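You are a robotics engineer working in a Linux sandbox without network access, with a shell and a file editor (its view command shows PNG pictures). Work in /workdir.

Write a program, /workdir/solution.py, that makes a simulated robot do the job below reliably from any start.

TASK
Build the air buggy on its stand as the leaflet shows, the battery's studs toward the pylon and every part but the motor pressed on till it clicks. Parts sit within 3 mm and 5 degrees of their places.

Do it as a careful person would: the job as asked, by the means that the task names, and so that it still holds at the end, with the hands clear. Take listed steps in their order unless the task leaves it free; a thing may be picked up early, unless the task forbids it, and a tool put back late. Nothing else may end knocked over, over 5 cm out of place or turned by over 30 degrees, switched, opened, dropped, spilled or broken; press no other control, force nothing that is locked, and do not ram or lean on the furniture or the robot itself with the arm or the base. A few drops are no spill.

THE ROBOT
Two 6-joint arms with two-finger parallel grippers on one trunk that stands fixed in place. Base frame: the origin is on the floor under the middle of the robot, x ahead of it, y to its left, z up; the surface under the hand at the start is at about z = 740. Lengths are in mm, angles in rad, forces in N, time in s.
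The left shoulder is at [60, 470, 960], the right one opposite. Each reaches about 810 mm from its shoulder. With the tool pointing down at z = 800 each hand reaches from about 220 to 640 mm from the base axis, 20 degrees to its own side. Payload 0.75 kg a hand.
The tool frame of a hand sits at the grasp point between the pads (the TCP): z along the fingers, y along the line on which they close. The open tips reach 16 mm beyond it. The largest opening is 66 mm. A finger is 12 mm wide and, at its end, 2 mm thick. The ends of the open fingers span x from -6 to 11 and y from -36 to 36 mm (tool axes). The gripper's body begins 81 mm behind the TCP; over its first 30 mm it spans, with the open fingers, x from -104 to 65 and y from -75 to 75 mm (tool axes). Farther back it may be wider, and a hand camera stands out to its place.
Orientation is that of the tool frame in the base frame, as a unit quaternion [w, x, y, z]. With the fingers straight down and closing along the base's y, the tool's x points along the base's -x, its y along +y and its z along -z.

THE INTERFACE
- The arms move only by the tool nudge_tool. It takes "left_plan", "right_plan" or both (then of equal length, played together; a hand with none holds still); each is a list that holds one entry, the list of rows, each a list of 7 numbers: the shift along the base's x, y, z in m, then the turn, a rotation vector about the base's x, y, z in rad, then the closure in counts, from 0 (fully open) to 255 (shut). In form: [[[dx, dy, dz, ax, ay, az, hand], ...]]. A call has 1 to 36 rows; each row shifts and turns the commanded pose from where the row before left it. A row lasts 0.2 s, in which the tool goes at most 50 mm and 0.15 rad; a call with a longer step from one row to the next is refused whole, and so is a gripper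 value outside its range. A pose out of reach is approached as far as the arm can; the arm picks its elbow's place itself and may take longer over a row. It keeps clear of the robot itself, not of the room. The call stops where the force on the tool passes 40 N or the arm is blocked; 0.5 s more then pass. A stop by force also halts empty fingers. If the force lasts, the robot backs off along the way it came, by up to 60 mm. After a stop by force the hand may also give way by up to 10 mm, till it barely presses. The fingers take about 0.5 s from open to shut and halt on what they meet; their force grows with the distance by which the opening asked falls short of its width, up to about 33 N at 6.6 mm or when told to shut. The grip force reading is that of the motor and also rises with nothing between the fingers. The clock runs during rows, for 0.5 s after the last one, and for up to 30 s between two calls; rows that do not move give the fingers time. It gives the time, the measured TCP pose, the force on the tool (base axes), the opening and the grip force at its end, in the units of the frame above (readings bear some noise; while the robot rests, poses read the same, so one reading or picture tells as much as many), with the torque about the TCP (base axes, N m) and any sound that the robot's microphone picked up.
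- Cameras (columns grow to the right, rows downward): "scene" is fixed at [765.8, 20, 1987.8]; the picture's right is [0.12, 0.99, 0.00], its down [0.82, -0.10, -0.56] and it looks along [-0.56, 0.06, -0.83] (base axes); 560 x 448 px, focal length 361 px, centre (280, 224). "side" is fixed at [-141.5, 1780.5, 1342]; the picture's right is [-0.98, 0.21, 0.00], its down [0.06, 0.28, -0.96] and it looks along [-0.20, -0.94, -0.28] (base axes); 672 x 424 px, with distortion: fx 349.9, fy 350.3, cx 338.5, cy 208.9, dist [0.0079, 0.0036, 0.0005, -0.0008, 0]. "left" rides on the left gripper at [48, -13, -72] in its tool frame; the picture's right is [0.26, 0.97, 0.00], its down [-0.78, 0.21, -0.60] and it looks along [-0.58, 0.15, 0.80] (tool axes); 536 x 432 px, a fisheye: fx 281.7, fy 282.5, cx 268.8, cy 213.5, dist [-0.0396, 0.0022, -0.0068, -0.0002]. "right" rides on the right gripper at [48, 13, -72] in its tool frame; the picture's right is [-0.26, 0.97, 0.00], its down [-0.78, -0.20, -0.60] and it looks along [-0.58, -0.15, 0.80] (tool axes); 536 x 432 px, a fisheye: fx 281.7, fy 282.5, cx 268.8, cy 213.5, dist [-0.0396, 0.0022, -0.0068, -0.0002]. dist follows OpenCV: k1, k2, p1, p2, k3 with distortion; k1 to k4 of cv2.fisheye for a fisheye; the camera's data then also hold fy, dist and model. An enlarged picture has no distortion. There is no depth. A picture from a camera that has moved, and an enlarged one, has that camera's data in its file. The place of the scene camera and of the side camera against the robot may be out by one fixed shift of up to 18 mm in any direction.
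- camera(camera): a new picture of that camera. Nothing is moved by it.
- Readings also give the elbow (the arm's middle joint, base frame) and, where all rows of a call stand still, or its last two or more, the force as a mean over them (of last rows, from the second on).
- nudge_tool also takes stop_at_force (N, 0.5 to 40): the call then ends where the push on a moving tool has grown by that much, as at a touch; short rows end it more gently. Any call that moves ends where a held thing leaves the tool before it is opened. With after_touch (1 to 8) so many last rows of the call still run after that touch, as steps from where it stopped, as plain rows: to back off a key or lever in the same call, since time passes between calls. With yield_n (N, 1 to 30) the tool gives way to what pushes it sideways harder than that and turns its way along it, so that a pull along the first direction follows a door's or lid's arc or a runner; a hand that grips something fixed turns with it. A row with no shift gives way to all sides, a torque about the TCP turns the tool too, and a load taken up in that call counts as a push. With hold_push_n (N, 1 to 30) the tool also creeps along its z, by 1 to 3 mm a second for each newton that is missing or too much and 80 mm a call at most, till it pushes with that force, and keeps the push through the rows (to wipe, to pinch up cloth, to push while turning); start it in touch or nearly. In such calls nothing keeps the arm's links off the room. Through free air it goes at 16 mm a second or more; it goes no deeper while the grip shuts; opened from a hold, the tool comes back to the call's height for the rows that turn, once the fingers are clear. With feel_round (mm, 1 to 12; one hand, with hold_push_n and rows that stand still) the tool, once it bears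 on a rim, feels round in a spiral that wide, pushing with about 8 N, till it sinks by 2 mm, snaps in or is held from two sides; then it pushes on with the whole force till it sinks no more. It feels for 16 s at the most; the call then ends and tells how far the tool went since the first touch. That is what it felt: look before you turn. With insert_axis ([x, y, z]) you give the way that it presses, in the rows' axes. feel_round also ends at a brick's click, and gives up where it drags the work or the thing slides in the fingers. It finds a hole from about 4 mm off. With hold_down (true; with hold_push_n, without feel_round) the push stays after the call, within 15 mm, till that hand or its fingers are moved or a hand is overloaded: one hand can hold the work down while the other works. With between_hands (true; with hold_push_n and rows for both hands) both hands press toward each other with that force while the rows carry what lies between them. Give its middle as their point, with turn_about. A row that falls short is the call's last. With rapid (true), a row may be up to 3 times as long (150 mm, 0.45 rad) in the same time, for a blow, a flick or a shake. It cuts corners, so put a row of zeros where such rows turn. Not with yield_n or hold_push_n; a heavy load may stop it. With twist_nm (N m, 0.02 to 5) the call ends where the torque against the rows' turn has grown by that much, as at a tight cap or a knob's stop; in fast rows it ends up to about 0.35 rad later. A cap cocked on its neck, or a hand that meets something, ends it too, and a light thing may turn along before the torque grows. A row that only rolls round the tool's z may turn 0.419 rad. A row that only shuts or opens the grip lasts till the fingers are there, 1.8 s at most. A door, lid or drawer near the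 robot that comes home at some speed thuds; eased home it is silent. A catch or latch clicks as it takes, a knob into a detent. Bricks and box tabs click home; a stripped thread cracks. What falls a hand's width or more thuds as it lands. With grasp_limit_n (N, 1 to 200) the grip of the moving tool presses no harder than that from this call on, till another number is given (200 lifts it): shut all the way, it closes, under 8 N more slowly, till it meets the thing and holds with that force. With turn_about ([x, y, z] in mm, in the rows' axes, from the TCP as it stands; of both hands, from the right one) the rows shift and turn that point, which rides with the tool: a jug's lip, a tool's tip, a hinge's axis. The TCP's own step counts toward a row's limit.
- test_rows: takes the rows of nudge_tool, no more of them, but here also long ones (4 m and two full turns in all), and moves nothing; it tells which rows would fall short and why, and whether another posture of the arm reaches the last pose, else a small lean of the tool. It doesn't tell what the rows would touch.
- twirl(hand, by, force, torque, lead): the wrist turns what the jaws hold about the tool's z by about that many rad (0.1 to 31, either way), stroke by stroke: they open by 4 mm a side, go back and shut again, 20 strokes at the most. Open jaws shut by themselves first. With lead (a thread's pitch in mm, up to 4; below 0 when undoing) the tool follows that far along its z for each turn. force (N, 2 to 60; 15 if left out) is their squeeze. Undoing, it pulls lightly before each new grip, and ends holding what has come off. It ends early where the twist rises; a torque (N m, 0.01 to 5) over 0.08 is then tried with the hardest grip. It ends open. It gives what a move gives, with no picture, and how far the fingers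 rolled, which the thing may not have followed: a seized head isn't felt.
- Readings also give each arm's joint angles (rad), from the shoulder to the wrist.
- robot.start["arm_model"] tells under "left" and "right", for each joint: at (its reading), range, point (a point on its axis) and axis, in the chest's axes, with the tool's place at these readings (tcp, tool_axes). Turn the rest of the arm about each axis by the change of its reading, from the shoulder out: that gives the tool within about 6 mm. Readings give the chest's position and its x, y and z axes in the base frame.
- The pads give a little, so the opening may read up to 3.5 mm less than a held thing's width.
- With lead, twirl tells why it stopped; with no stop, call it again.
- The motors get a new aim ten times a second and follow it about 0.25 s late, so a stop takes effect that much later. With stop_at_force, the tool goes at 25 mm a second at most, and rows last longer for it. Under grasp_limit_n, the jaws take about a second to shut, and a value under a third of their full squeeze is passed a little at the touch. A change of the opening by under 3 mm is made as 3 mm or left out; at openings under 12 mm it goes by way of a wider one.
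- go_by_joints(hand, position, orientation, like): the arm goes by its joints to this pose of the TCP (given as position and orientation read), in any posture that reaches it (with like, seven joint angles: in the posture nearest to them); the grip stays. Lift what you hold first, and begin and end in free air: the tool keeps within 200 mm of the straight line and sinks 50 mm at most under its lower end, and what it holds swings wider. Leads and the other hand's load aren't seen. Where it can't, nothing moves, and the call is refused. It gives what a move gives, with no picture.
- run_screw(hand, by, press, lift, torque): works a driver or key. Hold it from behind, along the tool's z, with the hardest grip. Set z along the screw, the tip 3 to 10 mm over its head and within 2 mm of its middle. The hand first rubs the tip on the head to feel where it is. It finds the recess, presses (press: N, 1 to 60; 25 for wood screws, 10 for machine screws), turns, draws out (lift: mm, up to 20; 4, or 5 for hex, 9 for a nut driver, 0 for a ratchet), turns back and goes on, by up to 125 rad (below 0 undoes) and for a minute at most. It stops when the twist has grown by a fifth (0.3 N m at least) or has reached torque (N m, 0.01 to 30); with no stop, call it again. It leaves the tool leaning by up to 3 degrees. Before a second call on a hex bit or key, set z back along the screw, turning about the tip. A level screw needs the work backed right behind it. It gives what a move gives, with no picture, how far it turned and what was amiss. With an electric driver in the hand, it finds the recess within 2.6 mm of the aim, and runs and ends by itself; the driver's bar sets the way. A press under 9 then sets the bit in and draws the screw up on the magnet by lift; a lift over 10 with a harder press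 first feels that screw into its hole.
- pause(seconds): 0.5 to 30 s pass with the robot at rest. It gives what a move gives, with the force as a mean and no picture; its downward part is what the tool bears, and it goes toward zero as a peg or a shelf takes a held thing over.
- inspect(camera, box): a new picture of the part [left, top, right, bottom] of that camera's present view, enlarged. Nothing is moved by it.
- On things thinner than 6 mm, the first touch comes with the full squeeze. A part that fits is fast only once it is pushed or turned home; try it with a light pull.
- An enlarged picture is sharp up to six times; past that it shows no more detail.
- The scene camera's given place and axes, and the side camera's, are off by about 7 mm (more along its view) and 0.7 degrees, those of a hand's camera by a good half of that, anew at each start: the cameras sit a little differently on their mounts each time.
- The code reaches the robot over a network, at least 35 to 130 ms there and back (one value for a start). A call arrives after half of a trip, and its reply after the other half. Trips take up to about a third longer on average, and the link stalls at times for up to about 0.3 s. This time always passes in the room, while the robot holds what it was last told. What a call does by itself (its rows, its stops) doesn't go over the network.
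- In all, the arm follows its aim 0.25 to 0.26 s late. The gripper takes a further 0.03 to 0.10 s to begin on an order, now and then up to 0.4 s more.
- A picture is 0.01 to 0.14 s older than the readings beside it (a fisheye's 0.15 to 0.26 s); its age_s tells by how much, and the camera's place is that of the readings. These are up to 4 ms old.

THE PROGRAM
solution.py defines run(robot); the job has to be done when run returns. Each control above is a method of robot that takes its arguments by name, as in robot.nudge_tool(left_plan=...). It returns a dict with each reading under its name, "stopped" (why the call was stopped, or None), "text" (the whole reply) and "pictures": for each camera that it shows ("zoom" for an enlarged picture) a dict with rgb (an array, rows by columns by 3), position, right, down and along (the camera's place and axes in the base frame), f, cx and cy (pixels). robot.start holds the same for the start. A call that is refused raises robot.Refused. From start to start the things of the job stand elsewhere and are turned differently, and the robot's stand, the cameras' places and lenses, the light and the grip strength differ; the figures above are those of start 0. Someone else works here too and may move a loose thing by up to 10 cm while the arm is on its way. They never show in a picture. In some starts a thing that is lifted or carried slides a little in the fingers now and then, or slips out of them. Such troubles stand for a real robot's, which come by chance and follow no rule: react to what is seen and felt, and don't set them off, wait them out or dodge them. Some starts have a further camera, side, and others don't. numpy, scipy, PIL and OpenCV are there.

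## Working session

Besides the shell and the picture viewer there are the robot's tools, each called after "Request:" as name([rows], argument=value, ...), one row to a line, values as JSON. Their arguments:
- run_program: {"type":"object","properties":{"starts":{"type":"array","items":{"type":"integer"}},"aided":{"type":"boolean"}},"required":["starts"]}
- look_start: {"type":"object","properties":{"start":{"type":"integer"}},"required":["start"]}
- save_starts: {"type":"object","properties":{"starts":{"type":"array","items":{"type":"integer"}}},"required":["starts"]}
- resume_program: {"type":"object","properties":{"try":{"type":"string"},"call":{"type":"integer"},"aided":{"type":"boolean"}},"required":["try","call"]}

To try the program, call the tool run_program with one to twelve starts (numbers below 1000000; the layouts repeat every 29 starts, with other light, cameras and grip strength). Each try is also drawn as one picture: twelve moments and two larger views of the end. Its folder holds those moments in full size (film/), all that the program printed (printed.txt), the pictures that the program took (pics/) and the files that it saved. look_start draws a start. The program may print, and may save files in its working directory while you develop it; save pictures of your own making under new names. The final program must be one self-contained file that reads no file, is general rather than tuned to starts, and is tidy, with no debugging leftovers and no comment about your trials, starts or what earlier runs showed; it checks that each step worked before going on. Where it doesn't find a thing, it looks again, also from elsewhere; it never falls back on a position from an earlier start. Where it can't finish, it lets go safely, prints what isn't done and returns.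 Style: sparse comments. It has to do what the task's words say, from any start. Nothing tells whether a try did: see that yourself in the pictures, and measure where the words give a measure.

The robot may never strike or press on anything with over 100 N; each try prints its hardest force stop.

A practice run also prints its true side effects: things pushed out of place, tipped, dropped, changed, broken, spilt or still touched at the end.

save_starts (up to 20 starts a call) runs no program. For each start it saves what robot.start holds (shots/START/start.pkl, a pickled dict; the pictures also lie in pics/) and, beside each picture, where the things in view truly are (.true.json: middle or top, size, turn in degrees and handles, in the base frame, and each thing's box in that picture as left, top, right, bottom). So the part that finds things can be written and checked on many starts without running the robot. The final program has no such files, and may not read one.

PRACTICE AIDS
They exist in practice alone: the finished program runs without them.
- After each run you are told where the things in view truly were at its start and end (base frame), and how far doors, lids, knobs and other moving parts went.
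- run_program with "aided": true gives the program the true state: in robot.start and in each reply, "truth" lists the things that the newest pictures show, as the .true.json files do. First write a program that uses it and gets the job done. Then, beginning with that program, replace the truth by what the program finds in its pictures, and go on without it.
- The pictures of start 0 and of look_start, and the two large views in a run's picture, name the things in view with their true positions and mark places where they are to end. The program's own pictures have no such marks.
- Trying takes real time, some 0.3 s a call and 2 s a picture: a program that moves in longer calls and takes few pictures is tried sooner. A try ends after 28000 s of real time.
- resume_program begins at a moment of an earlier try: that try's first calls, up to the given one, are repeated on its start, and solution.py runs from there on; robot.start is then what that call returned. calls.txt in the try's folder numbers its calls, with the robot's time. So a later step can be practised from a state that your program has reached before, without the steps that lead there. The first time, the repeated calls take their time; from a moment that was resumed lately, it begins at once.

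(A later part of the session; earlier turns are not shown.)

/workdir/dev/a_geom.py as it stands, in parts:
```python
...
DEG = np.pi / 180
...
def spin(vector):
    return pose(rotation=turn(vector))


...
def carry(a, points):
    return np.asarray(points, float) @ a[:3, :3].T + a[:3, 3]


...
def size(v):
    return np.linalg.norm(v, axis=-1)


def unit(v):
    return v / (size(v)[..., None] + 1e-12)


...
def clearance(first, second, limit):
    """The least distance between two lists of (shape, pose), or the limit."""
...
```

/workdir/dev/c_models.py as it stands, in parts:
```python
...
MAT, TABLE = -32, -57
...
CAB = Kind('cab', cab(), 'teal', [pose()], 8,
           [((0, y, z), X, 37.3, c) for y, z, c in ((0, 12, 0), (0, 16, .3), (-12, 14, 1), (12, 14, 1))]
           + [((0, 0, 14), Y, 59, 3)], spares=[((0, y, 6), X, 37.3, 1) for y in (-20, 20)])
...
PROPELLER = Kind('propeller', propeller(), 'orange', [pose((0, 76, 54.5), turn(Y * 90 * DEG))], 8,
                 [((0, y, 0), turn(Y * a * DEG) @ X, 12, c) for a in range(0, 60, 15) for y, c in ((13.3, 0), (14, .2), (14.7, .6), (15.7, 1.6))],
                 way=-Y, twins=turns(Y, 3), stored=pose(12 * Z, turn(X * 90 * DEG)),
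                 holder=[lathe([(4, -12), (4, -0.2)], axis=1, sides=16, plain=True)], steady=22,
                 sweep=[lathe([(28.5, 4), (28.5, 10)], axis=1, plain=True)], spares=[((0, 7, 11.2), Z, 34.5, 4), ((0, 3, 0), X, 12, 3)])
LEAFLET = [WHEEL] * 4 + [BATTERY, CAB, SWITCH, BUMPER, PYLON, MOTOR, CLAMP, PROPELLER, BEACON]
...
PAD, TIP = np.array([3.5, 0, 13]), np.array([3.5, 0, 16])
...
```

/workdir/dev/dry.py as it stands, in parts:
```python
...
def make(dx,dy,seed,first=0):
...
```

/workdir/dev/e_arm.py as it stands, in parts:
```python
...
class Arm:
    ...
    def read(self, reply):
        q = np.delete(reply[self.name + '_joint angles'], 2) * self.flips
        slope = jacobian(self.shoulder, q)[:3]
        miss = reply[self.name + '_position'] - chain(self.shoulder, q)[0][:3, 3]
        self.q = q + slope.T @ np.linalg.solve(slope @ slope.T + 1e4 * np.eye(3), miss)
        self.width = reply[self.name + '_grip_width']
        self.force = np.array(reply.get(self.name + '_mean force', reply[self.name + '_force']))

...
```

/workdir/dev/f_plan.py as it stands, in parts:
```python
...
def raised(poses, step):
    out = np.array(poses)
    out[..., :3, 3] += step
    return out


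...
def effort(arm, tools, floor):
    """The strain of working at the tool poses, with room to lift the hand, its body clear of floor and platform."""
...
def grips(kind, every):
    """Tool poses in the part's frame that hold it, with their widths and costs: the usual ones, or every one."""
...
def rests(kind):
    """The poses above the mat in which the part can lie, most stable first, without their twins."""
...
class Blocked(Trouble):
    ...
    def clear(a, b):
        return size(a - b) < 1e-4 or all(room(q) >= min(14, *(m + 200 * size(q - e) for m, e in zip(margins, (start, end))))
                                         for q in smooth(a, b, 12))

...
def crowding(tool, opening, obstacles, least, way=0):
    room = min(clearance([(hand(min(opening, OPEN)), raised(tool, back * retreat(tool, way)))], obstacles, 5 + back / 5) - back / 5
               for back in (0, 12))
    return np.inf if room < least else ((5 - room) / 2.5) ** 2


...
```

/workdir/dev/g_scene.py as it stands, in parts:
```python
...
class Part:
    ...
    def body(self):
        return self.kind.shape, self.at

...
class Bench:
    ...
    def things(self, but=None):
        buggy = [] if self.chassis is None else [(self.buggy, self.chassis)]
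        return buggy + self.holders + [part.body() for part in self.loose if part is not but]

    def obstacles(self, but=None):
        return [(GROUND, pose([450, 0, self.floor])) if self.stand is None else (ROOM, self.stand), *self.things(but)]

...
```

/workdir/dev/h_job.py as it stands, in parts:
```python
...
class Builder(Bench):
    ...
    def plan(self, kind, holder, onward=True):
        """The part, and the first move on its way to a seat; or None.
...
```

```bash
cd /workdir/dev; cat c_models.py e_arm.py z_debug.py; cat x_drop.txt dry.py rest_test.py
```

```text
# ---------------------------------------------------------------- the kit

MAT, TABLE = -32, -57


def chassis():
    solids = [block(28, (-98, 85), (-4.6, 0)), *frame(16, 26.8, 2.5, 0, 8, 1.2), *frame(13.2, 10.2, 2.8, 0, 12, 1.2, 62),
              block(37.5, 31, (MAT, -4.6), True), block(23, 50, (MAT, -4.6), True)]
    for s in (-1, 1):
        solids += [lathe([(2.5, 0), (2.5, 9.2), (1.7, 10)], (s * 16, -89)), lathe([(6.8, 0), (6.8, 11)], (s * 7, -54)),
                   block((s * 29, s * 37), 25, (-4.6, 1), True)]
        for y in (-58, 58):
            solids += [lathe([(2, s * 30), (2, s * 39.4), (1.4, s * 40)], (y, -10), 0, 16),
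                       lathe([(4, s * 28), (4, s * 30)], (y, -10), 0, 16),
                       block((s * 24, s * 28), (y - 7, y + 7), (-15, -4.6), True)]
    return Shape(solids, [(ring(3.37, 11, (s * 7, -54)), Z) for s in (-1, 1)])


def wheel():
    tyre = lathe([(19.2, -6.5), (21, -5), (21, 5), (19.2, 6.5)], axis=0, sides=48, dull=True)
    rings = ((15, -1), (15, 1), (5, -1), (3.3, -1), (4.5, 1))
    return Shape([tyre], [(ring(r, s * 6.5, axis=0), s * X) for r, s in rings])


def battery():
    body = Solid(corners(13.25, (-24, 21), (0, 16)) + corners(12.05, (-22.8, 19.8), [17.2]))
    return Shape([body] + [lathe([(3.2, 21), (3.2, 24)], (x, 8.2), 1) for x in (-6.3, 6.3)])


def cab():
    roof = Solid(corners(17, (-16, 27), [21]) + corners(15, (-4, 25), [36]))
    lines = [(ring(4.2, 47, (0, 11)), Z),
             ([(-14, -14.7, 22.9), (14, -14.7, 22.9), (13, -5.9, 33.9), (-13, -5.9, 33.9)], unit(np.array([0, -5, 4])))]
    lines += [([(s * 16.75, -9, 24), (s * 16.75, 21, 24), (s * 15.45, 20, 34), (s * 15.45, -2, 34)], s * X) for s in (-1, 1)]
    return Shape([block(18.65, 29.5, (0, 21)), roof, lathe([(7, 36), (7, 47)], (0, 11))], lines)


def switch():
    return Shape([bevelled(13, 8, 0, 12.7, 1), lathe([(5, 12.7), (5, 15.7), (4, 16.7)])]
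                 + [lathe([(1.4, -10), (2, -9.4), (2, 0)], (x, 0), sides=16) for x in (-7, 7)])


def bumper():
    return Shape([block(30, 7, (0, 13.5))], [(ring(2.85, 13.5, (x, 0)), Z) for x in (-16, 16)])


def pylon():
    head = Solid(corners(10, 7, [40]) + corners(12.9, 15.5, (44, 47)))
    return Shape([block(10, 7, (0, 40)), head, *walls(0, 12.9, 2.6, 12.9, 47, 53, 1.2), *walls(1, 15.5, 2.6, 12.9, 47, 51, 1)])


def motor():
    def section(y, bevel):
        angles = np.linspace(-1, 1, 9) * np.arcsin((7.5 - bevel) / (10 - bevel))
        return [(s * (10 - bevel) * np.cos(a), y, (10 - bevel) * np.sin(a)) for a in angles for s in (-1, 1)]

    can = Solid(section(-12.6, 0.9) + section(-11.7, 0) + section(11.7, 0) + section(12.6, 0.9))
    return Shape([can, lathe([(3, 12.6), (3, 14)], axis=1, sides=16), lathe([(1, 14), (1, 22)], axis=1, sides=12)],
                 [([(-6, -7.6, s * 7.5), (6, -7.6, s * 7.5)], s * Z) for s in (-1, 1)])


def clamp():
    return Shape([bevelled(15.5, 8, 13.2, 17.2, 1.2)] + [block((s * 15.5, s * 13), 8, (0, 13.2)) for s in (-1, 1)])


def beacon():
    dome = [(6.2 * np.cos(a), 16.7 + 7.1 * np.sin(a)) for a in np.linspace(0, 1.156, 6)]
    return Shape([lathe([(7, 0), (7, 10.8)]), lathe([(6.2, 10.8), *dome]), lathe([(1.4, -10), (2, -9.4), (2, 0)], sides=16)])


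def propeller():
    stations = np.array([(5.8, 3, 1.4), (8.7, 4.95, 2.5), (12.6, 7.3, 2.95), (16.5, 9, 2.85), (20.4, 9.45, 2.9), (23.8, 8.3, 2.9),
                         (26.5, 6.2, 2.85), (28.45, 3.55, 1.8)])
    solids = [lathe([(6, 2.5), (6, 15), (5, 16)], axis=1), lathe([(3.3, 0), (3.3, 2.5)], axis=1, sides=16)]
    lines = [(ring(2.4, 0, axis=1), -Y)]
    for k in range(3):
        lead, trail = (carry(spin(Y * k * 120 * DEG), stations[:, [1, 2, 0]] * [s, s, 1] + 7.5 * Y) for s in (1, -1))
        lines += [(np.vstack([lead, trail[::-1]]), Y), (np.vstack([lead, trail[::-1]]) - 1.5 * Y, -Y)]
        inner = [0.9 * a + 0.1 * b for a, b in ((lead, trail), (trail, lead))]
        solids += [Solid([edge[j] - t * Y for edge in inner for j in (i, i + 1) for t in (0.3, 1.2)], True) for i in range(len(lead) - 1)]
    return Shape(solids, lines)


def turns(axis, count):
    return np.array([spin(axis * 2 * np.pi * k / count) for k in range(count)])


class Kind:
    """A kind of part.

    It goes on along `way` and is guided over the last `travel` mm, while the other hand bears down on the work
    with the force `steady`. `twins` are the turns that leave it looking the same. `sites` are the (middle, axis,
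    width, cost) of its grips, which keep out of `sweep`; `spares` serve only to turn it over. It is laid out in the pose `stored` above the mat, maybe
    in a holder.
    """

    def __init__(self, name, shape, colour, seats, travel, sites, way=-Z, twins=turns(Z, 1), stored=pose(), holder=None,
                 steady=0, sweep=(), spares=()):
        self.name, self.shape, self.colour, self.seats, self.travel, self.sites = name, shape, colour, seats, travel, sites
        self.way, self.twins, self.stored, self.holder, self.steady = way, twins, stored, holder and Shape(holder), steady
        self.bulk, self.spares = Shape([*shape.solids, *sweep]) if sweep else shape, spares


def tube(radius, height, x=0):
    return lathe([(radius, -height), (radius, -0.2)], (x, 0), sides=16, plain=True)


CHASSIS = Kind('chassis', chassis(), 'wood', [], 0, [], stored=pose(-MAT * Z))
WHEEL = Kind('wheel', wheel(), 'red', [pose((s * 36.7, y, -10), turn(Z * np.pi * (s < 0))) for s in (1, -1) for y in (-58, 58)], 10,
             [((x, 0, z), Y, 42, c) for x, z, c in ((0, 1, 0), (2, 1, .2), (2, 3, .4), (3.5, 3, .9), (2, 6, 1.5), (4, 4.5, 1.5),
                                                    (5.5, 4.5, 2.2), (4, 6, 2.5), (6, 2, 2.5), (6, 6, 4), (-3, 0, 1))],
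             way=-X, twins=turns(X, 24), stored=pose(21 * Z), holder=[block(10, 12, (-21, -13), True), block(7, 17, (-21, -17.5), True)], steady=20)
BATTERY = Kind('battery', battery(), 'purple', [pose()], 8,
               [((0, -1.5, z), X, 26.5, c) for z, c in ((8.6, 0), (13, .2), (15, .6), (16.5, 1.5))]
               + [((0, -1.5, 8.6), Z, 17.2, 1)],
               spares=[((x, 0, 8.2), Y, 48, 2) for x in (-6.3, 6.3)] + [((0, y, z), X, 26.5, 1) for y in (-12, 10) for z in (5, 11)])
CAB = Kind('cab', cab(), 'teal', [pose()], 8,
           [((0, y, z), X, 37.3, c) for y, z, c in ((0, 12, 0), (0, 16, .3), (-12, 14, 1), (12, 14, 1))]
           + [((0, 0, 14), Y, 59, 3)], spares=[((0, y, 6), X, 37.3, 1) for y in (-20, 20)])
SWITCH = Kind('switch', switch(), 'red', [pose((0, -54, 11))], 10,
              [((0, 0, z), axis, w, c) for axis, w in ((X, 26), (Y, 16)) for z, c in ((6, 0), (8.5, .3), (10.5, 1))],
              twins=turns(Z, 2), stored=pose(11.3 * Z), holder=[tube(7, 11.3, x) for x in (-7, 7)], spares=[((0, 3.5, 4), X, 26, 1)])
BUMPER = Kind('bumper', bumper(), 'white', [pose((0, -89, 0))], 10,
              [((0, 0, z), Y, 14, c) for z, c in ((6.75, 0), (9, .3), (11, 1))] + [((0, 0, 6.75), Z, 13.5, 1), ((0, 0, 8), X, 60, 4)],
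              twins=turns(Z, 2), steady=22, spares=[((0, 3, z), X, 60, 4) for z in (3.5, 10)] + [((0, 0, 3), Y, 14, 1)])
PYLON = Kind('pylon', pylon(), 'blue', [pose((0, 62, 0))], 12,
             [((0, 0, 47), X, 25.8, 0), ((0, 0, 46.5), Y, 31, 0), ((0, 0, 28), X, 20, 0), ((0, 0, 24), Y, 14, 0)],
             twins=turns(Z, 2), holder=[block(15.7, 12.7, (0, 12), True)])
MOTOR = Kind('motor', motor(), 'red', [pose((0, 62, 54.5))], 6,
             [((0, 0, z), X, 20, c) for z, c in ((0, 0), (2.5, .2), (4, .6), (5.5, 2))] + [((0, 0, 0), Z, 15, 2)],
             twins=turns(Y, 2), stored=pose(15.3 * Z), holder=[block(10, 12, (-15.3, -7.6), True)],
             spares=[((7, 0, z), Y, 25.2, 2) for z in (-3, 3)] + [((0, y, 2), X, 20, 1) for y in (-7, 7)])
CLAMP = Kind('clamp', clamp(), 'yellow', [pose((0, 62, 48.8))], 4.2,
             [((0, 0, z), X, 31, c) for z, c in ((12, 0), (8.6, .5))] + [((x, 0, 11), Y, 16, 3) for x in (-11, 11)],
             twins=turns(Z, 2))
BEACON = Kind('beacon', beacon(), 'red', [pose((0, 11, 47))], 10,
              [((0, 0, z), X, 14, c) for z, c in ((6, 0), (8, .3), (10, 1))],
              twins=turns(Z, 24), stored=pose(11.3 * Z), holder=[tube(8.3, 11.3)])
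PROPELLER = Kind('propeller', propeller(), 'orange', [pose((0, 76, 54.5), turn(Y * 90 * DEG))], 8,
                 [((0, y, 0), turn(Y * a * DEG) @ X, 12, c) for a in range(0, 60, 15) for y, c in ((13.3, 0), (14, .2), (14.7, .6), (15.7, 1.6))],
                 way=-Y, twins=turns(Y, 3), stored=pose(12 * Z, turn(X * 90 * DEG)),
                 holder=[lathe([(4, -12), (4, -0.2)], axis=1, sides=16, plain=True)], steady=22,
                 sweep=[lathe([(28.5, 4), (28.5, 10)], axis=1, plain=True)], spares=[((0, 7, 11.2), Z, 34.5, 4), ((0, 3, 0), X, 12, 3)])
LEAFLET = [WHEEL] * 4 + [BATTERY, CAB, SWITCH, BUMPER, PYLON, MOTOR, CLAMP, PROPELLER, BEACON]
BOARD = block((-150, 140), 300, (TABLE, MAT), True)
ROOM = Shape([BOARD, block(600, 700, (TABLE - 50, TABLE), True), Solid(corners((160, 400), 250, [TABLE]) + corners((280, 400), 250, [190]), True)])

PAD, TIP = np.array([3.5, 0, 13]), np.array([3.5, 0, 16])


@functools.cache
def hand(opening, body=True):
    """The gripper in its tool frame, with a margin round its body; only the fingers' ends have edges to look for."""
    solids = [block(35, 82, (-130, -74), True), block((-111, 72), 35, (-145, -74), True),
              block((30, 76), 38, (-110, -68), True), block(40, 55, (-230, -125), True)] if body else []
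    for s in (-1, 1):
        tip, knee, root = (np.array(corners(xs, (s * (opening / 2 + a), s * (opening / 2 + b)), [z])) for xs, a, b, z in
                           (((-1.4, 8.4), -0.15, 2, 16), ((-13.9, 15.8), 3.4, 17.8, -20), ((-30, 28), 8, 31, -70)))
        solids += [Solid(np.vstack([tip, knee])), Solid(np.vstack([knee, root]), True)]
    return Shape(solids)


# ---------------------------------------------------------------- moving an arm

STIFFNESS = np.array([55, 290, 265, 150, 175, 20]) * 1000.
PLAY = np.array([2, 14, 5, 2.5, 3, 3]) / 1000
OPEN, LEAD = 66, 66


class Stopped(Trouble):
    pass


class Arm:
    """One arm: its calibration, and moves that allow for the sag and the friction of its joints."""

    def __init__(self, robot, name):
        self.robot, self.name, self.partner, self.lost = robot, name, None, True
        self.shoulder = np.array([60, -470 * SIDE[name], 960.])
        self.flips = np.array([SIDE[name], 1, 1, SIDE[name], 1, SIDE[name]])
        self.offsets, self.base = np.zeros(6), self.shoulder.copy()
        self.sag, self.side, self.closure, self.clicks = np.array([0, -0.02, 0, 0, 0, 0]), np.zeros(6), 0, 0
        self.read(robot.start)
        self.lens = robot.start['pictures'].get(name) or robot.camera(camera=name)['pictures'][name]
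        axes = Rotation.from_matrix(np.array([self.lens[k] for k in ('right', 'down', 'along')]).T).as_matrix()
        self.mount = inverse(chain(self.shoulder, self.q)[0]) @ pose(self.lens['position'], axes)
        self.home = pose([230, -400 * SIDE[name], 1010], np.diag([-1, 1, -1]))

    def read(self, reply):
        q = np.delete(reply[self.name + '_joint angles'], 2) * self.flips
        slope = jacobian(self.shoulder, q)[:3]
        miss = reply[self.name + '_position'] - chain(self.shoulder, q)[0][:3, 3]
        self.q = q + slope.T @ np.linalg.solve(slope @ slope.T + 1e4 * np.eye(3), miss)
        self.width = reply[self.name + '_grip_width']
        self.force = np.array(reply.get(self.name + '_mean force', reply[self.name + '_force']))

    def call(self, control, **arguments):
        """Calls the robot. A stop or a row that falls short leaves it unsure where the commands stand."""
        try:
            reply = getattr(self.robot, control)(**arguments)
        except self.robot.Refused as refusal:
            self.aim, self.lost = self.q + self.sag, True
            raise Stopped(f'a move of the {self.name} arm was refused: {refusal}') from None
        for arm in (self, self.partner):
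            arm.read(reply)
        self.clicks += any(word in reply['text'].partition('heard:')[2] for word in ('snap', 'click'))
        trace(self, reply)  #dev
        if reply['stopped']:
            for arm in (self, self.partner):
                arm.aim, arm.lost = arm.q, True
            raise Stopped(f'the {self.name} arm was stopped: {reply["stopped"]}')
        if 'out of reach' in reply['text']:
            self.aim, self.lost = self.q + self.sag, True
            raise Stopped(f'the {self.name} arm fell short')

    def pose_at(self, q):
        return chain(self.base, q + self.offsets)[0]

    def joints(self, tools):
        return joints_for(self.base, tools) - self.offsets

    @property
    def tool(self):
        return self.pose_at(self.q)

    @property
    def camera(self):
        return self.tool @ self.mount

    def jump(self, tool):
        """Goes through free air to a commanded pose, which also tells where the command stands."""
        self.aim = self.joints(tool) + self.sag
        aim = chain(self.shoulder, self.aim)[0]
        self.call('go_by_joints', hand=self.name, position=aim[:3, 3].tolist(), like=np.insert(self.aim * self.flips, 2, 0).tolist(),
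                  orientation=np.roll(Rotation.from_matrix(aim[:3, :3]).as_quat(), 1).tolist())
        self.side, self.lost = np.zeros(6), False

    def send(self, aims):
        rows, last = [], chain(self.shoulder, self.aim)[0]
        for aim in aims:
            step = gap(last, chain(self.shoulder, aim)[0])
            for q in np.linspace(self.aim, aim, int(max(size(step[:3]) / 40, size(step[3:]) / 0.125)) + 2)[1:]:
                tool = chain(self.shoulder, q)[0]
                rows.append([*(gap(last, tool) * [.001, .001, .001, 1, 1, 1]).round(9).tolist(), self.closure])
                last = tool
            self.aim = aim
        for k in range(0, len(rows), 36):
            self.call('nudge_tool', **{self.name + '_plan': [rows[k:k + 36]]})

    def follow(self, path):
        aims, last = [], self.q
        for q in path:
            self.side = np.clip(self.side + (q - last) / 0.002, -1, 1)
            aims.append(q + self.sag + PLAY * self.side)
            last = q
        self.send(aims + aims[-1:])
        self.sag += 0.4 * np.clip(self.aim - self.q - self.sag - PLAY * self.side, -0.02, 0.02)

    def slide(self, goal, pace=8):
        """A straight move that slows toward its end."""
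        start = self.tool
        step = gap(start, goal)
        share = np.linspace(0, 1, int(1.5 * max(size(step[:3]), 200 * size(step[3:])) / pace) + 3)[1:]
        path = self.joints([shifted(start, step * s) for s in 1 - (1 - share) ** 1.5])
        if np.isnan(path).any():
            raise Trouble(f'the {self.name} arm cannot reach that far')
        self.follow(path)

    def miss(self, goal, point):
        tool = self.tool
        return np.r_[carry(goal, point) - carry(tool, point), gap(tool, goal)[3:]]

    def correct(self, goal, point, way, slack):
        """One small step toward the goal. The point of the tool frame counts most, and less along the way."""
        weight = np.kron(np.diag([1., 20]), np.eye(3))
        weight[:3, :3] -= (1 - slack) * np.outer(way, way)
        slope = weight @ jacobian(self.base, self.q + self.offsets, point)
        miss, lag = weight @ self.miss(goal, point), self.aim - self.q - self.sag
        effort = np.array([10., 10, 10, 5, 5, 1])
        step = np.linalg.solve(slope.T @ slope + np.diag(effort ** 2), slope.T @ miss)
        if step[1] * lag[1] < 0.3 * PLAY[1] * abs(step[1]) and abs(step[1]) < 0.004:
            effort[1] = 2000
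            step = np.linalg.solve(slope.T @ slope + np.diag(effort ** 2), slope.T @ miss)
        moving, sign = np.abs(step) * size(slope.T) > 0.15, np.sign(step)
        lag = np.where(moving, sign * np.clip(sign * lag, 0.6 * PLAY, 2 * PLAY + 0.008), lag)
        self.side = np.where(moving, sign, self.side)
        self.send([self.q + 0.85 * step + self.sag + lag] * 2)

    def settle(self, goal, point=PAD, way=Z, across=0.35, along=0.8, tries=10):
        for _ in range(tries + 1):
            miss = self.miss(goal, point)
            ahead = miss[:3] @ way
            if size(miss[:3] - ahead * way) < across and abs(ahead) < along and size(miss[3:]) < 1.2 * DEG:
                return True
            self.correct(goal, point, way, 1 if abs(ahead) > along else 0.3)
        return False

    def bear(self, force, point, goal):
        """Presses with the force at the point of the tool frame, keeps the goal's attitude and gives way sideways.

        The waist is so soft that a level push takes a long lead of the command. A little force across the
        push shortens that lead, and what exceeds LEAD is given only for a moment.
        """
        slope = jacobian(self.base, self.q + self.offsets, point)
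        give, across = slope[:3, 0] * size(slope[:3, 0]) / STIFFNESS[0], unit(np.cross(force, Z))
        if abs(give @ force) > LEAD:
            force = force - across * np.clip((give @ force - LEAD * np.sign(give @ force)) / (give @ across), -6.5, 6.5)
        back = np.linalg.pinv(slope, 1e-5)
        self.side = np.clip(back[:, :3] @ unit(force) / 0.001, -1, 1)
        upright = back[:, 3:] @ np.clip(gap(self.tool, goal)[3:], -DEG, DEG) * 0.7
        rest, lead = self.q + upright + self.sag + PLAY * self.side, slope[:3].T @ force / STIFFNESS
        share = next((s for s in np.arange(1, 0, -0.02) if size(gap(self.tool, self.pose_at(rest + s * lead))[:3]) < LEAD + 4), 0)
        held = rest + share * lead
        steps = int(size(slope[:3] @ (held - self.aim)) / 12) + 1
        self.send([*np.linspace(self.aim, held, steps + 1)[1:], *[rest + lead] * (2 if share < 1 else 0), held])

    def grip(self, width):
        closure = int(np.clip(round((OPEN - width) * 255 / OPEN), 0, 255))
        if closure != self.closure:
            self.closure = closure
            self.send([self.aim] * 3)

    def fingers(self, body=True):
        return hand(round(2 * self.width) / 2, body)

    def photograph(self, points, margin):
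        """An enlarged picture round the points, or None if they are out of view."""
        self.send([self.aim])
        seen = carry(inverse(self.camera), points)
        seen = seen[seen[:, 2] > 0.4 * size(seen)]
        if not len(seen):
            return None
        flat = seen[:, :2] / seen[:, 2:]
        half = max(np.ptp(flat, axis=0).max() / 2 + margin / seen[:, 2].mean(), 0.14)
        square = (flat.min(0) + flat.max(0)) / 2 + half * np.array([(-1, -1), (-1, 1), (1, -1), (1, 1)])
        lens = self.lens
        matrix = np.array([[lens['f'], 0, lens['cx']], [0, lens['fy'], lens['cy']], [0, 0, 1.]])
        u, v = np.sort(cv2.fisheye.distortPoints(square[None], matrix, np.array(lens['dist'], float))[0].T)
        left, top, right, bottom = np.clip([u[1], v[1], u[2], v[2]], 0, np.tile(lens['rgb'].shape[1::-1], 2)).round().astype(int).tolist()
        if min(right - left, bottom - top) < 24:
            return None
        return Picture(self.robot.inspect(camera=self.name, box=[left, top, right, bottom])['pictures']['zoom'], self.camera)


import sys as _sys, time as _time, pickle as _pickle
_T0 = _time.time(); _LOG = open('log.txt', 'w'); _N = [0, 0]; _TR = open('trace.pkl', 'wb')
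np.set_printoptions(precision=2, suppress=True, linewidth=200)
def note(*a):
    print(f'[{_C[0]} p{_N[0]} {_time.time() - _T0:.0f}s]', *[f'{x:.2f}' if isinstance(x, float) else x for x in a], file=_LOG, flush=True)
def trace(arm, reply):
    _N[1] += 1
    if hasattr(arm, 'aim'): _pickle.dump((_C[0], arm.name, _sys._getframe(3).f_code.co_name, arm.aim, arm.q, arm.sag.copy(), arm.force, arm.width), _TR); _TR.flush()
    t = reply['text']
    if reply['stopped'] or any(w in t for w in ('sound', 'click', 'thud', 'short', 'slid', 'slip', 'hear')):
        note('TEXT', ' | '.join(l for l in t.split('\n') if not l.startswith(('left_', 'right_', 'chest', 'time_s', 'truth', 'left joints', 'right joints')))[:400])
def shown(fit, at, score):
    im = cv2.resize(np.ascontiguousarray(fit.picture.rgb), None, fx=1.25, fy=1.25, interpolation=cv2.INTER_CUBIC)
    _, px, n, l = fit.trace(at, fit.samples(at))
    for p in px: cv2.circle(im, tuple(int(v) for v in ((p + .5) * 1.25 - .5) * 16), 10, (255, 0, 255), -1, cv2.LINE_AA, 4)
    im = np.ascontiguousarray(im[::-1, ::-1, ::-1]); cv2.putText(im, f'p{_N[0]} c{_C[0]} {score:.2f}', (4, 16), 0, .55, (0, 0, 255), 2)
    cv2.imwrite(f'f{_N[0]:03d}.jpg', im, [1, 85]); _N[0] += 1

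_C = [0]
class Counted:
    def __init__(self, robot): self._r = robot
    def __getattr__(self, name):
        v = getattr(self._r, name)
        if name in ('start', 'Refused'): return v
        def call(**k):
            _C[0] += 1
            return v(**k)
        return call
_KINDS = {k.name: k for k in LEAFLET}
def _pack(v):
    if isinstance(v, Part): return ('P', {k: _pack(x) for k, x in v.__dict__.items()})
    if isinstance(v, Kind): return ('K', v.name)
    if isinstance(v, Shape): return ('H', next(k.name for k in LEAFLET if k.holder is v))
    if isinstance(v, list): return ('L', [_pack(x) for x in v])
    if isinstance(v, tuple): return ('T', [_pack(x) for x in v])
    return ('V', v)
def _unpack(v):
    t, x = v
    if t == 'P':
        p = Part(None, None, True); p.__dict__.update({k: _unpack(y) for k, y in x.items()}); return p
    return _KINDS[x] if t == 'K' else _KINDS[x].holder if t == 'H' else [_unpack(y) for y in x] if t == 'L' else tuple(_unpack(y) for y in x) if t == 'T' else x
def checkpoint(b, name=''):
    state = dict(calls=_C[0], arms=[{k: (dict(v, rgb=np.zeros(v['rgb'].shape[:2] + (0,))) if k == 'lens' else v) for k, v in a.__dict__.items() if k not in ('robot', 'partner')} for a in b.arms],
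                 held=[_pack(b.held[a]) for a in b.arms], rest={k: _pack(v) for k, v in b.__dict__.items() if k not in ('arms', 'held', 'buggy', 'robot')})
    _pickle.dump(state, open(f'ck{_C[0]}.pkl', 'wb')); note('CHECKPOINT', _C[0], name)
def restore(robot, cls):
    import base64
    state = _pickle.loads(base64.b64decode(_STATE))
    b = cls.__new__(cls); b.arms = [Arm.__new__(Arm) for _ in range(2)]
    for a, d in zip(b.arms, state['arms']): a.lost = False; a.__dict__.update(d); a.robot = robot; a.partner = b.arms[a is b.arms[0]]
    b.held = {a: _unpack(h) for a, h in zip(b.arms, state['held'])}
    b.__dict__.update({k: _unpack(v) for k, v in state['rest'].items()})
    for k, v in dict(lost_at=None, in_doubt=False, shunned=[]).items(): b.__dict__.setdefault(k, v)
    b.buggy = joined([(CHASSIS.shape, pose())] + [p.body() for p in b.mounted]); _C[0] = state['calls']
    return b
_STATE = None
_run, _Builder = run, Builder
def run(robot):
    global Builder
    if _STATE: Builder = lambda r: restore(r, _Builder)
    _run(Counted(robot))
_rng = np.random.default_rng(); _PENDING = {k: 1 for k in LEAFLET}; _PENDING[WHEEL] = 2
_mount, _fit = Builder.mount, Builder.fit
def _dmount(self, arm, place):
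    kind = self.held[arm].kind
    if _PENDING[kind]:
        _PENDING[kind] -= 1
        self.park(arm.partner); other = arm.partner
        if arm.lost: arm.jump(arm.tool)
        goal = raised(self.aim(arm, inverse(self.chassis) @ place, kind.travel + 18), _rng.uniform(6, 30) * Z)
        path = route(arm, goal, self.load(arm), self.obstacles(), balls(other, other.tool, other.width), self.floor)
        arm.follow(path[:max(1, int(len(path) * _rng.uniform(0.15, 1.1)))])
        note('DROP', kind.name, carry(inverse(self.chassis) @ arm.tool, self.held[arm].middle()))
        arm.grip(arm.width + 10); arm.send([arm.aim] * 4); arm.grip(0); self.see_held(arm)
    _mount(self, arm, place)
Builder.mount = _Builder.mount = _dmount
# dry run of planner+routes with a perfect robot and noisy stubs: python dry.py "[(dx,dy,seed),..]" [first part index] [drop chance]
import os; os.environ["OMP_NUM_THREADS"]=os.environ["OPENBLAS_NUM_THREADS"]="1"
exec(open('/workdir/dev/offline.py').read().split("if __name__")[0])
import traceback
rng=np.random.default_rng(0); LOG=[]
def note(*a): LOG.append(a)
def noise(s,t): return shifted(pose(),np.r_[rng.normal(size=3)*s,rng.normal(size=3)*t*DEG])
def _follow(self,path):
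    self.q=path[-1].copy(); self.aim=self.q+self.sag
def _settle(self,goal,*a,**k): self.q=self.joints(goal@noise(.4,.2)); assert not np.isnan(self.q).any(); return True
def _grip(self,width):
    B=self.bench; self.closure=0; self.width=min(width,OPEN)
    if width==0 and B.taking: self.width=B.taking-1.3; B.taking=0
Arm.follow=_follow; Arm.settle=_settle; Arm.grip=_grip; Arm.send=lambda s,a:None; Arm.bear=lambda *a,**k:None
Arm.jump=lambda s,t:_follow(s,[s.joints(t)])
class Dry(Builder):
    taking=0; chance=0
    def pick(self,part,arm,tool,width,*a):
        self.taking=width
        try: Builder.pick(self,part,arm,tool,width,*a)
        finally: self.taking=0
    def see_loose(self,arm,part): part.at=part.at@noise(.1,.1); return True
    def see_held(self,arm,*a):
        p=self.held[arm]
        if rng.random()<self.chance:
            self.held[arm]=None; arm.width=0; self.tumble(p,carry(arm.tool,p.middle()),20); raise Trouble('dropped')
        if not getattr(p,'noised',None) is p.at: p.at=p.noised=p.at@noise(.45,.4)
        return True
    def see_buggy(self,*a): self.chassis=self.stand@noise(.3,0)@spin(Z*rng.normal()*.8*DEG)
    def push_home(self,arm,seat): arm.q=arm.joints(self.aim(arm,seat)); return True
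    def check_seat(self,*a): return True
    def search(self,*a): pass
    def examine(self,p): p.sure=True
    def review(self): pass
    def set_down(self,arm,place,steady):
        p=self.held[arm]; Builder.set_down(self,arm,place,steady)
        if not steady:
            R=[r@t for r in rests(p.kind) for t in p.kind.twins]; r=max(R,key=lambda r:r[2,:3]@place[2,:3])
            p.at=raised(spin(Z*rng.uniform(0,7))@r,np.r_[place[:2,3],self.floor]); self.loose.append(p); note('DROP','settles',p.at[2,:3].round(1))
    def drag(self,p):
        Builder.drag(self,p); note('do','DRAG'); p.at=raised(p.at,self.lost_at-p.middle()); self.loose.append(p)
    def tumble(self,p,here,far):
        R=rests(p.kind)
        for k in range(300):
            p.at=raised(spin(Z*rng.uniform(0,7))@R[rng.integers(len(R))],np.r_[here[:2]+rng.normal(size=2)*(far+k/4),self.floor])
            if clearance([p.body()],self.things(),1)>0: break
        self.loose.append(p); note('DROP',p.kind.name,(inverse(self.stand)@p.at)[:2,3].round(),p.at[2,:3].round(1))
def make(dx,dy,seed,first=0):
    global rng
    rng=np.random.default_rng(seed); b=load('030_start4:169',dx,dy-50); b.__class__=Dry
    for a in b.arms: a.bench=b; a.jump(a.home); a.offsets=rng.normal(size=6)*[.015,.005,.008,.04,.025,.04]; a.jump(a.home); a.width=OPEN
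    for p in b.loose:
        if p.kind is WHEEL and rng.random()<.5: p.at=p.at@spin(Z*np.pi)
    for kind in LEAFLET[:first]:
        p=next(p for p in b.loose if p.kind is kind); b.loose.remove(p); p.at=b.seats(kind)[0]; b.mounted.append(p)
    b.buggy=joined([(CHASSIS.shape, pose())] + [p.body() for p in b.mounted]); return b
def brief():
    out=[]
    for a in LOG:
        if a[0]=='do': out.append(a[1])
        elif a[0] in('TROUBLE','DROP'): out.append('<'+' '.join(map(str,a))+'>')
    LOG.clear(); return ' '.join(out)
if __name__=='__main__':
  first,last=eval(sys.argv[2]) if len(sys.argv)>2 else (0,13)
  for dx,dy,seed in eval(sys.argv[1]):
    b=make(dx,dy,seed,first); b.chance=float(sys.argv[3]) if len(sys.argv)>3 else 0; t=time.time(); out=[]
    for kind in LEAFLET[first:last]:
        try: b.fit(kind); out.append(kind.name[:3]+':'+brief())
        except Exception as e:
            out.append(kind.name[:3]+':'+brief()+f' FAIL {e!r}')
            if not isinstance(e,Trouble): traceback.print_exc()
            checkpoint(b); os.replace(f'ck{_C[0]}.pkl',f'/tmp/fail_{dx}_{dy}_{seed}.pkl'); break
    print((dx,dy,seed),f'{time.time()-t:.0f}s',' | '.join(out),flush=True)
# rest_test.py "[(dx,dy)]" kinds : plan from every rest pose on the open mat
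exec(open('/workdir/dev/dry.py').read().split("\nif __name__")[0])
names=sys.argv[2].split(',') if len(sys.argv)>2 else None
for dx,dy in eval(sys.argv[1]):
  for kind in dict.fromkeys(LEAFLET):
    if names and kind.name[:3] not in names: continue
    b=make(dx,dy,1,3 if kind is WHEEL else LEAFLET.index(kind)); p=next(p for p in b.loose if p.kind is kind); out=[]; t=time.time()
    for rest in rests(kind):
        o=[]
        for yaw,spot in ((20,(-80,-110)),(130,(-85,10))):
            p.at=raised(spin(Z*yaw*DEG)@rest,carry(b.stand,[*spot,MAT])); p.at=raised(p.at,(p.at[:3,3]-p.middle())*[1,1,0]); LOG.clear()
            m=b.plan(kind,None); ch=[a for a in LOG if a[0]=='chain']; pl=[a for a in LOG if a[0]=='plan']
            o.append('X' if not m else f'{len(ch[-1][1])}:{pl[-1][2]:.0f}' if pl else f'fall{np.arccos(uprightness(kind,m[4]))/DEG:.0f}')
        out.append(str(rest[2,:3].round(1)+0).replace(' ',',').replace(',,',',').replace('0.,','0,').replace('[,','[')+'/'.join(o))
    print((dx,dy),kind.name,f'{time.time()-t:.0f}s',' '.join(out),flush=True)
```

```bash
cd /workdir/dev; (timeout 560 python dry.py "[(0,0,1),(100,-150,2)]" "(0,13)" 0.08 > /tmp/d1.txt 2>&1 &) ; timeout 560 python rest_test.py "[(0,0)]" cab,pro; sleep 1; cat /tmp/d1.txt
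```

```text
(0, 0) cab 5s [0,0,1.]1:0/1:1 [-1.,0,0.]X/X [1.,0,0.]3:22/3:21 [0,,0.6,-0.8]2:9/2:9 [0.5,0.4,-0.8]2:10/2:11 [-0.5,0.4,-0.8]2:9/3:17 [0,-1.,0.]1:2/1:3 [0,-1.,-0.3]1:3/2:8 [0,1.,0.]2:8/1:3
(0, 0) propeller 5s [0,-1.,0.]X/X [0,1.,0.]1:3/1:2 [0.1,-0.8,0.6]X/X
```

```bash
cd /workdir/dev; cat > /tmp/t.py <<'E'
exec(open('/workdir/dev/dry.py').read().split("\nif __name__")[0])
for kind in (CAB,PROPELLER):
  for every in (False,True):
    g,w,c=grips(kind,every)
    print(kind.name,every,len(g))
    for site in [*kind.sites,*kind.spares]:
        m=[k for k in range(len(g)) if size(carry(g[k],PAD)-site[0])<.01 and abs(abs(g[k][:3,1]@site[1])-1)<1e-3]
        print('  ',site[0],np.round(site[1],1),site[2],sorted({tuple(g[k][:3,2].round(1)+0) for k in m}).__len__(), np.array(sorted({tuple(g[k][:3,2].round(1)+0) for k in m})).tolist()[:40] if every else '')
  for r in rests(kind): print(r[2,:3].round(2), r[:3,3].round(1))
E
python /tmp/t.py 2>&1 | cut -c1-420; cat /tmp/d1.txt
```

```text
cab False 360
   (0, 0, 12) [1. 0. 0.] 37.3 36 
   (0, 0, 16) [1. 0. 0.] 37.3 36 
   (0, -12, 14) [1. 0. 0.] 37.3 36 
   (0, 12, 14) [1. 0. 0.] 37.3 36 
   (0, 0, 14) [0. 1. 0.] 59 36 
   (0, -20, 6) [1. 0. 0.] 37.3 0 
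   (0, 20, 6) [1. 0. 0.] 37.3 0 
cab True 504
   (0, 0, 12) [1. 0. 0.] 37.3 36 [[0.0, -1.0, -0.2], [0.0, -1.0, 0.0], [0.0, -1.0, 0.2], [0.0, -0.9, -0.5], [0.0, -0.9, -0.3], [0.0, -0.9, 0.3], [0.0, -0.9, 0.5], [0.0, -0.8, -0.6], [0.0, -0.8, 0.6], [0.0, -0.6, -0.8], [0.0, -0.6, 0.8], [0.0, -0.5, -0.9], [0.0, -0.5, 0.9], [0.0, -0.3, -0.9], [0.0, -0.3, 0.9], [0.0, -0.2, -1.0], [0.0, -0.2, 1.0], [0.0, 0.0, -1.0], [0.0, 0.0, 1.0], [0.0, 0.2, -1.0], [0.0, 0.2, 1.0], [0
   (0, 0, 16) [1. 0. 0.] 37.3 36 [[0.0, -1.0, -0.2], [0.0, -1.0, 0.0], [0.0, -1.0, 0.2], [0.0, -0.9, -0.5], [0.0, -0.9, -0.3], [0.0, -0.9, 0.3], [0.0, -0.9, 0.5], [0.0, -0.8, -0.6], [0.0, -0.8, 0.6], [0.0, -0.6, -0.8], [0.0, -0.6, 0.8], [0.0, -0.5, -0.9], [0.0, -0.5, 0.9], [0.0, -0.3, -0.9], [0.0, -0.3, 0.9], [0.0, -0.2, -1.0], [0.0, -0.2, 1.0], [0.0, 0.0, -1.0], [0.0, 0.0, 1.0], [0.0, 0.2, -1.0], [0.0, 0.2, 1.0], [0
   (0, -12, 14) [1. 0. 0.] 37.3 36 [[0.0, -1.0, -0.2], [0.0, -1.0, 0.0], [0.0, -1.0, 0.2], [0.0, -0.9, -0.5], [0.0, -0.9, -0.3], [0.0, -0.9, 0.3], [0.0, -0.9, 0.5], [0.0, -0.8, -0.6], [0.0, -0.8, 0.6], [0.0, -0.6, -0.8], [0.0, -0.6, 0.8], [0.0, -0.5, -0.9], [0.0, -0.5, 0.9], [0.0, -0.3, -0.9], [0.0, -0.3, 0.9], [0.0, -0.2, -1.0], [0.0, -0.2, 1.0], [0.0, 0.0, -1.0], [0.0, 0.0, 1.0], [0.0, 0.2, -1.0], [0.0, 0.2, 1.0], 
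   (0, 12, 14) [1. 0. 0.] 37.3 36 [[0.0, -1.0, -0.2], [0.0, -1.0, 0.0], [0.0, -1.0, 0.2], [0.0, -0.9, -0.5], [0.0, -0.9, -0.3], [0.0, -0.9, 0.3], [0.0, -0.9, 0.5], [0.0, -0.8, -0.6], [0.0, -0.8, 0.6], [0.0, -0.6, -0.8], [0.0, -0.6, 0.8], [0.0, -0.5, -0.9], [0.0, -0.5, 0.9], [0.0, -0.3, -0.9], [0.0, -0.3, 0.9], [0.0, -0.2, -1.0], [0.0, -0.2, 1.0], [0.0, 0.0, -1.0], [0.0, 0.0, 1.0], [0.0, 0.2, -1.0], [0.0, 0.2, 1.0], [
   (0, 0, 14) [0. 1. 0.] 59 36 [[-1.0, 0.0, -0.2], [-1.0, 0.0, 0.0], [-1.0, 0.0, 0.2], [-0.9, 0.0, -0.5], [-0.9, 0.0, -0.3], [-0.9, 0.0, 0.3], [-0.9, 0.0, 0.5], [-0.8, 0.0, -0.6], [-0.8, 0.0, 0.6], [-0.6, 0.0, -0.8], [-0.6, 0.0, 0.8], [-0.5, 0.0, -0.9], [-0.5, 0.0, 0.9], [-0.3, 0.0, -0.9], [-0.3, 0.0, 0.9], [-0.2, 0.0, -1.0], [-0.2, 0.0, 1.0], [0.0, 0.0, -1.0], [0.0, 0.0, 1.0], [0.2, 0.0, -1.0], [0.2, 0.0, 1.0], [0.3
   (0, -20, 6) [1. 0. 0.] 37.3 36 [[0.0, -1.0, -0.2], [0.0, -1.0, 0.0], [0.0, -1.0, 0.2], [0.0, -0.9, -0.5], [0.0, -0.9, -0.3], [0.0, -0.9, 0.3], [0.0, -0.9, 0.5], [0.0, -0.8, -0.6], [0.0, -0.8, 0.6], [0.0, -0.6, -0.8], [0.0, -0.6, 0.8], [0.0, -0.5, -0.9], [0.0, -0.5, 0.9], [0.0, -0.3, -0.9], [0.0, -0.3, 0.9], [0.0, -0.2, -1.0], [0.0, -0.2, 1.0], [0.0, 0.0, -1.0], [0.0, 0.0, 1.0], [0.0, 0.2, -1.0], [0.0, 0.2, 1.0], [
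   (0, 20, 6) [1. 0. 0.] 37.3 36 [[0.0, -1.0, -0.2], [0.0, -1.0, 0.0], [0.0, -1.0, 0.2], [0.0, -0.9, -0.5], [0.0, -0.9, -0.3], [0.0, -0.9, 0.3], [0.0, -0.9, 0.5], [0.0, -0.8, -0.6], [0.0, -0.8, 0.6], [0.0, -0.6, -0.8], [0.0, -0.6, 0.8], [0.0, -0.5, -0.9], [0.0, -0.5, 0.9], [0.0, -0.3, -0.9], [0.0, -0.3, 0.9], [0.0, -0.2, -1.0], [0.0, -0.2, 1.0], [0.0, 0.0, -1.0], [0.0, 0.0, 1.0], [0.0, 0.2, -1.0], [0.0, 0.2, 1.0], [0
[0. 0. 1.] [-0. -0. -0.]
[-1.  0.  0.] [-23.5  -0.   18.6]
[1. 0. 0.] [23.5 -0.  18.6]
[ 0.    0.61 -0.79] [-0.  14.4 34.7]
[ 0.47  0.4  -0.79] [11.   9.3 37. ]
[-0.47  0.4  -0.79] [-11.    9.3  37. ]
[-0. -1.  0.] [ -0.  -23.5  29.5]
[-0.   -0.96 -0.29] [ -0.  -22.5  34.3]
[0. 1. 0.] [-0.  23.5 29.5]
propeller False 144
   (0, 13.3, 0) [1. 0. 0.] 12 1 
   (0, 14, 0) [1. 0. 0.] 12 3 
   (0, 14.7, 0) [1. 0. 0.] 12 5 
   (0, 15.7, 0) [1. 0. 0.] 12 9 
   (0, 13.3, 0) [ 1.   0.  -0.3] 12 1 
   (0, 14, 0) [ 1.   0.  -0.3] 12 3 
   (0, 14.7, 0) [ 1.   0.  -0.3] 12 5 
   (0, 15.7, 0) [ 1.   0.  -0.3] 12 9 
   (0, 13.3, 0) [ 0.9  0.  -0.5] 12 1 
   (0, 14, 0) [ 0.9  0.  -0.5] 12 3 
   (0, 14.7, 0) [ 0.9  0.  -0.5] 12 5 
   (0, 15.7, 0) [ 0.9  0.  -0.5] 12 9 
   (0, 13.3, 0) [ 0.7  0.  -0.7] 12 1 
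   (0, 14, 0) [ 0.7  0.  -0.7] 12 3 
   (0, 14.7, 0) [ 0.7  0.  -0.7] 12 5 
   (0, 15.7, 0) [ 0.7  0.  -0.7] 12 9 
   (0, 7, 11.2) [0. 0. 1.] 34.5 0 
   (0, 3, 0) [1. 0. 0.] 12 0 
propeller True 144
   (0, 13.3, 0) [1. 0. 0.] 12 1 [[0.0, -1.0, 0.0]]
   (0, 14, 0) [1. 0. 0.] 12 3 [[0.0, -1.0, -0.2], [0.0, -1.0, 0.0], [0.0, -1.0, 0.2]]
   (0, 14.7, 0) [1. 0. 0.] 12 5 [[0.0, -1.0, -0.2], [0.0, -1.0, 0.0], [0.0, -1.0, 0.2], [0.0, -0.9, -0.3], [0.0, -0.9, 0.3]]
   (0, 15.7, 0) [1. 0. 0.] 12 9 [[0.0, -1.0, -0.2], [0.0, -1.0, 0.0], [0.0, -1.0, 0.2], [0.0, -0.9, -0.5], [0.0, -0.9, -0.3], [0.0, -0.9, 0.3], [0.0, -0.9, 0.5], [0.0, -0.8, -0.6], [0.0, -0.8, 0.6]]
   (0, 13.3, 0) [ 1.   0.  -0.3] 12 1 [[0.0, -1.0, 0.0]]
   (0, 14, 0) [ 1.   0.  -0.3] 12 3 [[0.0, -1.0, -0.2], [0.0, -1.0, 0.0], [0.0, -1.0, 0.2]]
   (0, 14.7, 0) [ 1.   0.  -0.3] 12 5 [[-0.1, -0.9, -0.3], [0.0, -1.0, -0.2], [0.0, -1.0, 0.0], [0.0, -1.0, 0.2], [0.1, -0.9, 0.3]]
   (0, 15.7, 0) [ 1.   0.  -0.3] 12 9 [[-0.2, -0.8, -0.6], [-0.1, -0.9, -0.5], [-0.1, -0.9, -0.3], [0.0, -1.0, -0.2], [0.0, -1.0, 0.0], [0.0, -1.0, 0.2], [0.1, -0.9, 0.3], [0.1, -0.9, 0.5], [0.2, -0.8, 0.6]]
   (0, 13.3, 0) [ 0.9  0.  -0.5] 12 1 [[0.0, -1.0, 0.0]]
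   (0, 14, 0) [ 0.9  0.  -0.5] 12 3 [[-0.1, -1.0, -0.2], [0.0, -1.0, 0.0], [0.1, -1.0, 0.2]]
   (0, 14.7, 0) [ 0.9  0.  -0.5] 12 5 [[-0.2, -0.9, -0.3], [-0.1, -1.0, -0.2], [0.0, -1.0, 0.0], [0.1, -1.0, 0.2], [0.2, -0.9, 0.3]]
   (0, 15.7, 0) [ 0.9  0.  -0.5] 12 9 [[-0.3, -0.8, -0.6], [-0.2, -0.9, -0.4], [-0.2, -0.9, -0.3], [-0.1, -1.0, -0.2], [0.0, -1.0, 0.0], [0.1, -1.0, 0.2], [0.2, -0.9, 0.3], [0.3, -0.9, 0.4], [0.3, -0.8, 0.6]]
   (0, 13.3, 0) [ 0.7  0.  -0.7] 12 1 [[0.0, -1.0, 0.0]]
   (0, 14, 0) [ 0.7  0.  -0.7] 12 3 [[-0.1, -1.0, -0.1], [0.0, -1.0, 0.0], [0.1, -1.0, 0.1]]
   (0, 14.7, 0) [ 0.7  0.  -0.7] 12 5 [[-0.2, -0.9, -0.2], [-0.1, -1.0, -0.1], [0.0, -1.0, 0.0], [0.1, -1.0, 0.1], [0.2, -0.9, 0.2]]
   (0, 15.7, 0) [ 0.7  0.  -0.7] 12 9 [[-0.5, -0.8, -0.5], [-0.4, -0.9, -0.4], [-0.2, -0.9, -0.2], [-0.1, -1.0, -0.1], [0.0, -1.0, 0.0], [0.1, -1.0, 0.1], [0.2, -0.9, 0.2], [0.4, -0.9, 0.4], [0.5, -0.8, 0.5]]
   (0, 7, 11.2) [0. 0. 1.] 34.5 0 []
   (0, 3, 0) [1. 0. 0.] 12 0 []
[-0. -1.  0.] [-0.  -5.4 16. ]
[0. 1. 0.] [-0.   5.4  0. ]
[ 0.09 -0.83  0.55] [ 0.1 -8.9 16.1]
```

```bash
cd /workdir/dev; cat > /tmp/t.py <<'E'
exec(open('/workdir/dev/dry.py').read().split("\nif __name__")[0])
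kind=CAB
b=make(0,0,1,LEAFLET.index(kind)); p=next(p for p in b.loose if p.kind is kind)
for rest in rests(kind)[1:3]:
  for yaw,spot in ((20,(-80,-110)),(130,(-85,10))):
    p.at=raised(spin(Z*yaw*DEG)@rest,carry(b.stand,[*spot,MAT]))
    g,w,c=grips(kind,True); tools=p.at@g
    print(rest[2,:3].round(1),yaw,'overlap',clearance([p.body()],b.things(p),30))
    for a in b.arms:
        e=effort(a,tools,b.floor); k=np.where(np.isfinite(e))[0]
        print('  ',a.name,len(k),[round(float(crowding(tools[i],w[i]+7,b.obstacles(p),.8)),1) for i in k])
    LOG.clear(); m=b.plan(kind,None); print('  ',m and m[-1], [a for a in LOG if a[0] in('chain','plan')][-2:])
E
python /tmp/t.py 2>&1 | cut -c1-420; cat /tmp/d1.txt
```

```text
[-1.  0.  0.] 20 overlap 11.598805724382736
   left 0 []
   right 10 [0.0, 0.0, 0.0, 0.0, 0.0, 0.0, 0.0, 0.0, inf, 0.0]
   rest [('chain', [('right', np.float64(10.0), np.float64(59.0), array([300.,  20., 786.])), ('right', np.float64(40.0), np.float64(59.0), array([427.,  25., 799.]))], 32), ('plan', 'cab', 13.636796735244864)]
[-1.  0.  0.] 130 overlap 7.515710173843644
   left 4 [inf, 1.8, 0.3, 0.0]
   right 12 [inf, inf, inf, inf, inf, inf, inf, 2.6, inf, 0.8, 1.8, 0.3]
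   rest [('chain', [('left', np.float64(20.0), np.float64(59.0), array([312., -99., 786.])), ('right', np.float64(30.0), np.float64(59.0), array([427.,  25., 799.]))], 18), ('plan', 'cab', 14.347673188973484)]
[1. 0. 0.] 20 overlap 22.21444714683126
   left 0 []
   right 11 [0.0, 0.0, 0.0, 0.0, 0.0, 0.0, 0.0, 0.0, 0.0, 0.0, 0.0]
   rest [('chain', [('right', np.float64(20.0), np.float64(59.0), array([312.,  76., 786.])), ('left', np.float64(50.0), np.float64(59.0), array([312., 100., 767.])), ('left', np.float64(10.0), np.float64(37.3), array([427.,  25., 799.]))], 85), ('plan', 'cab', 21.041855778853236)]
[1. 0. 0.] 130 overlap 20.36192317788076
   left 5 [0.0, 0.0, 0.0, 0.0, 0.0]
   right 11 [inf, inf, inf, 0.0, 2.4, 0.0, 0.0, 0.0, 0.0, 0.0, 0.0]
   rest [('chain', [('left', np.float64(0.0), np.float64(59.0), array([312., 148., 786.])), ('left', np.float64(50.0), np.float64(59.0), array([312., 125., 767.])), ('left', np.float64(10.0), np.float64(37.3), array([427.,  25., 799.]))], 40), ('plan', 'cab', 19.273034867930686)]
```

```bash
cd /workdir; sed -i 's/; p.at=raised(p.at,(p.at\[:3,3\]-p.middle())\*\[1,1,0\]); LOG.clear()/; LOG.clear()/' dev/rest_test.py
./ed <<'E'
sub('c_models.py',("spares=[((0, 7, 11.2), Z, 34.5, 4), ((0, 3, 0), X, 12, 3)])","spares=[((0, 6.8, 20), unit(np.array([9.45, 2.9, 0])), 19.8, 3)])"))
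E
cd dev; python rest_test.py "[(0,0)]" cab,pro; cat /tmp/d1.txt; ps aux | grep dry.py | head -3
```

```text
1885 lines
(0, 0) cab 4s [0,0,1.]1:0/1:1 [-1.,0,0.]2:14/2:14 [1.,0,0.]3:21/3:19 [0,,0.6,-0.8]2:9/2:11 [0.5,0.4,-0.8]2:10/2:11 [-0.5,0.4,-0.8]2:9/3:17 [0,-1.,0.]1:2/1:3 [0,-1.,-0.3]1:7/2:8 [0,1.,0.]2:9/1:2
(0, 0) propeller 5s [0,-1.,0.]X/X [0,1.,0.]1:3/1:3 [0.1,-0.8,0.6]X/X
agent     7046  0.0  0.0   7696  3256 ?        S    03:47   0:00 timeout 560 python dry.py [(0,0,1),(100,-150,2)] (0,13) 0.08
agent     7112  0.0  0.0   4320  2660 ?        S    03:48   0:00 grep dry.py
```

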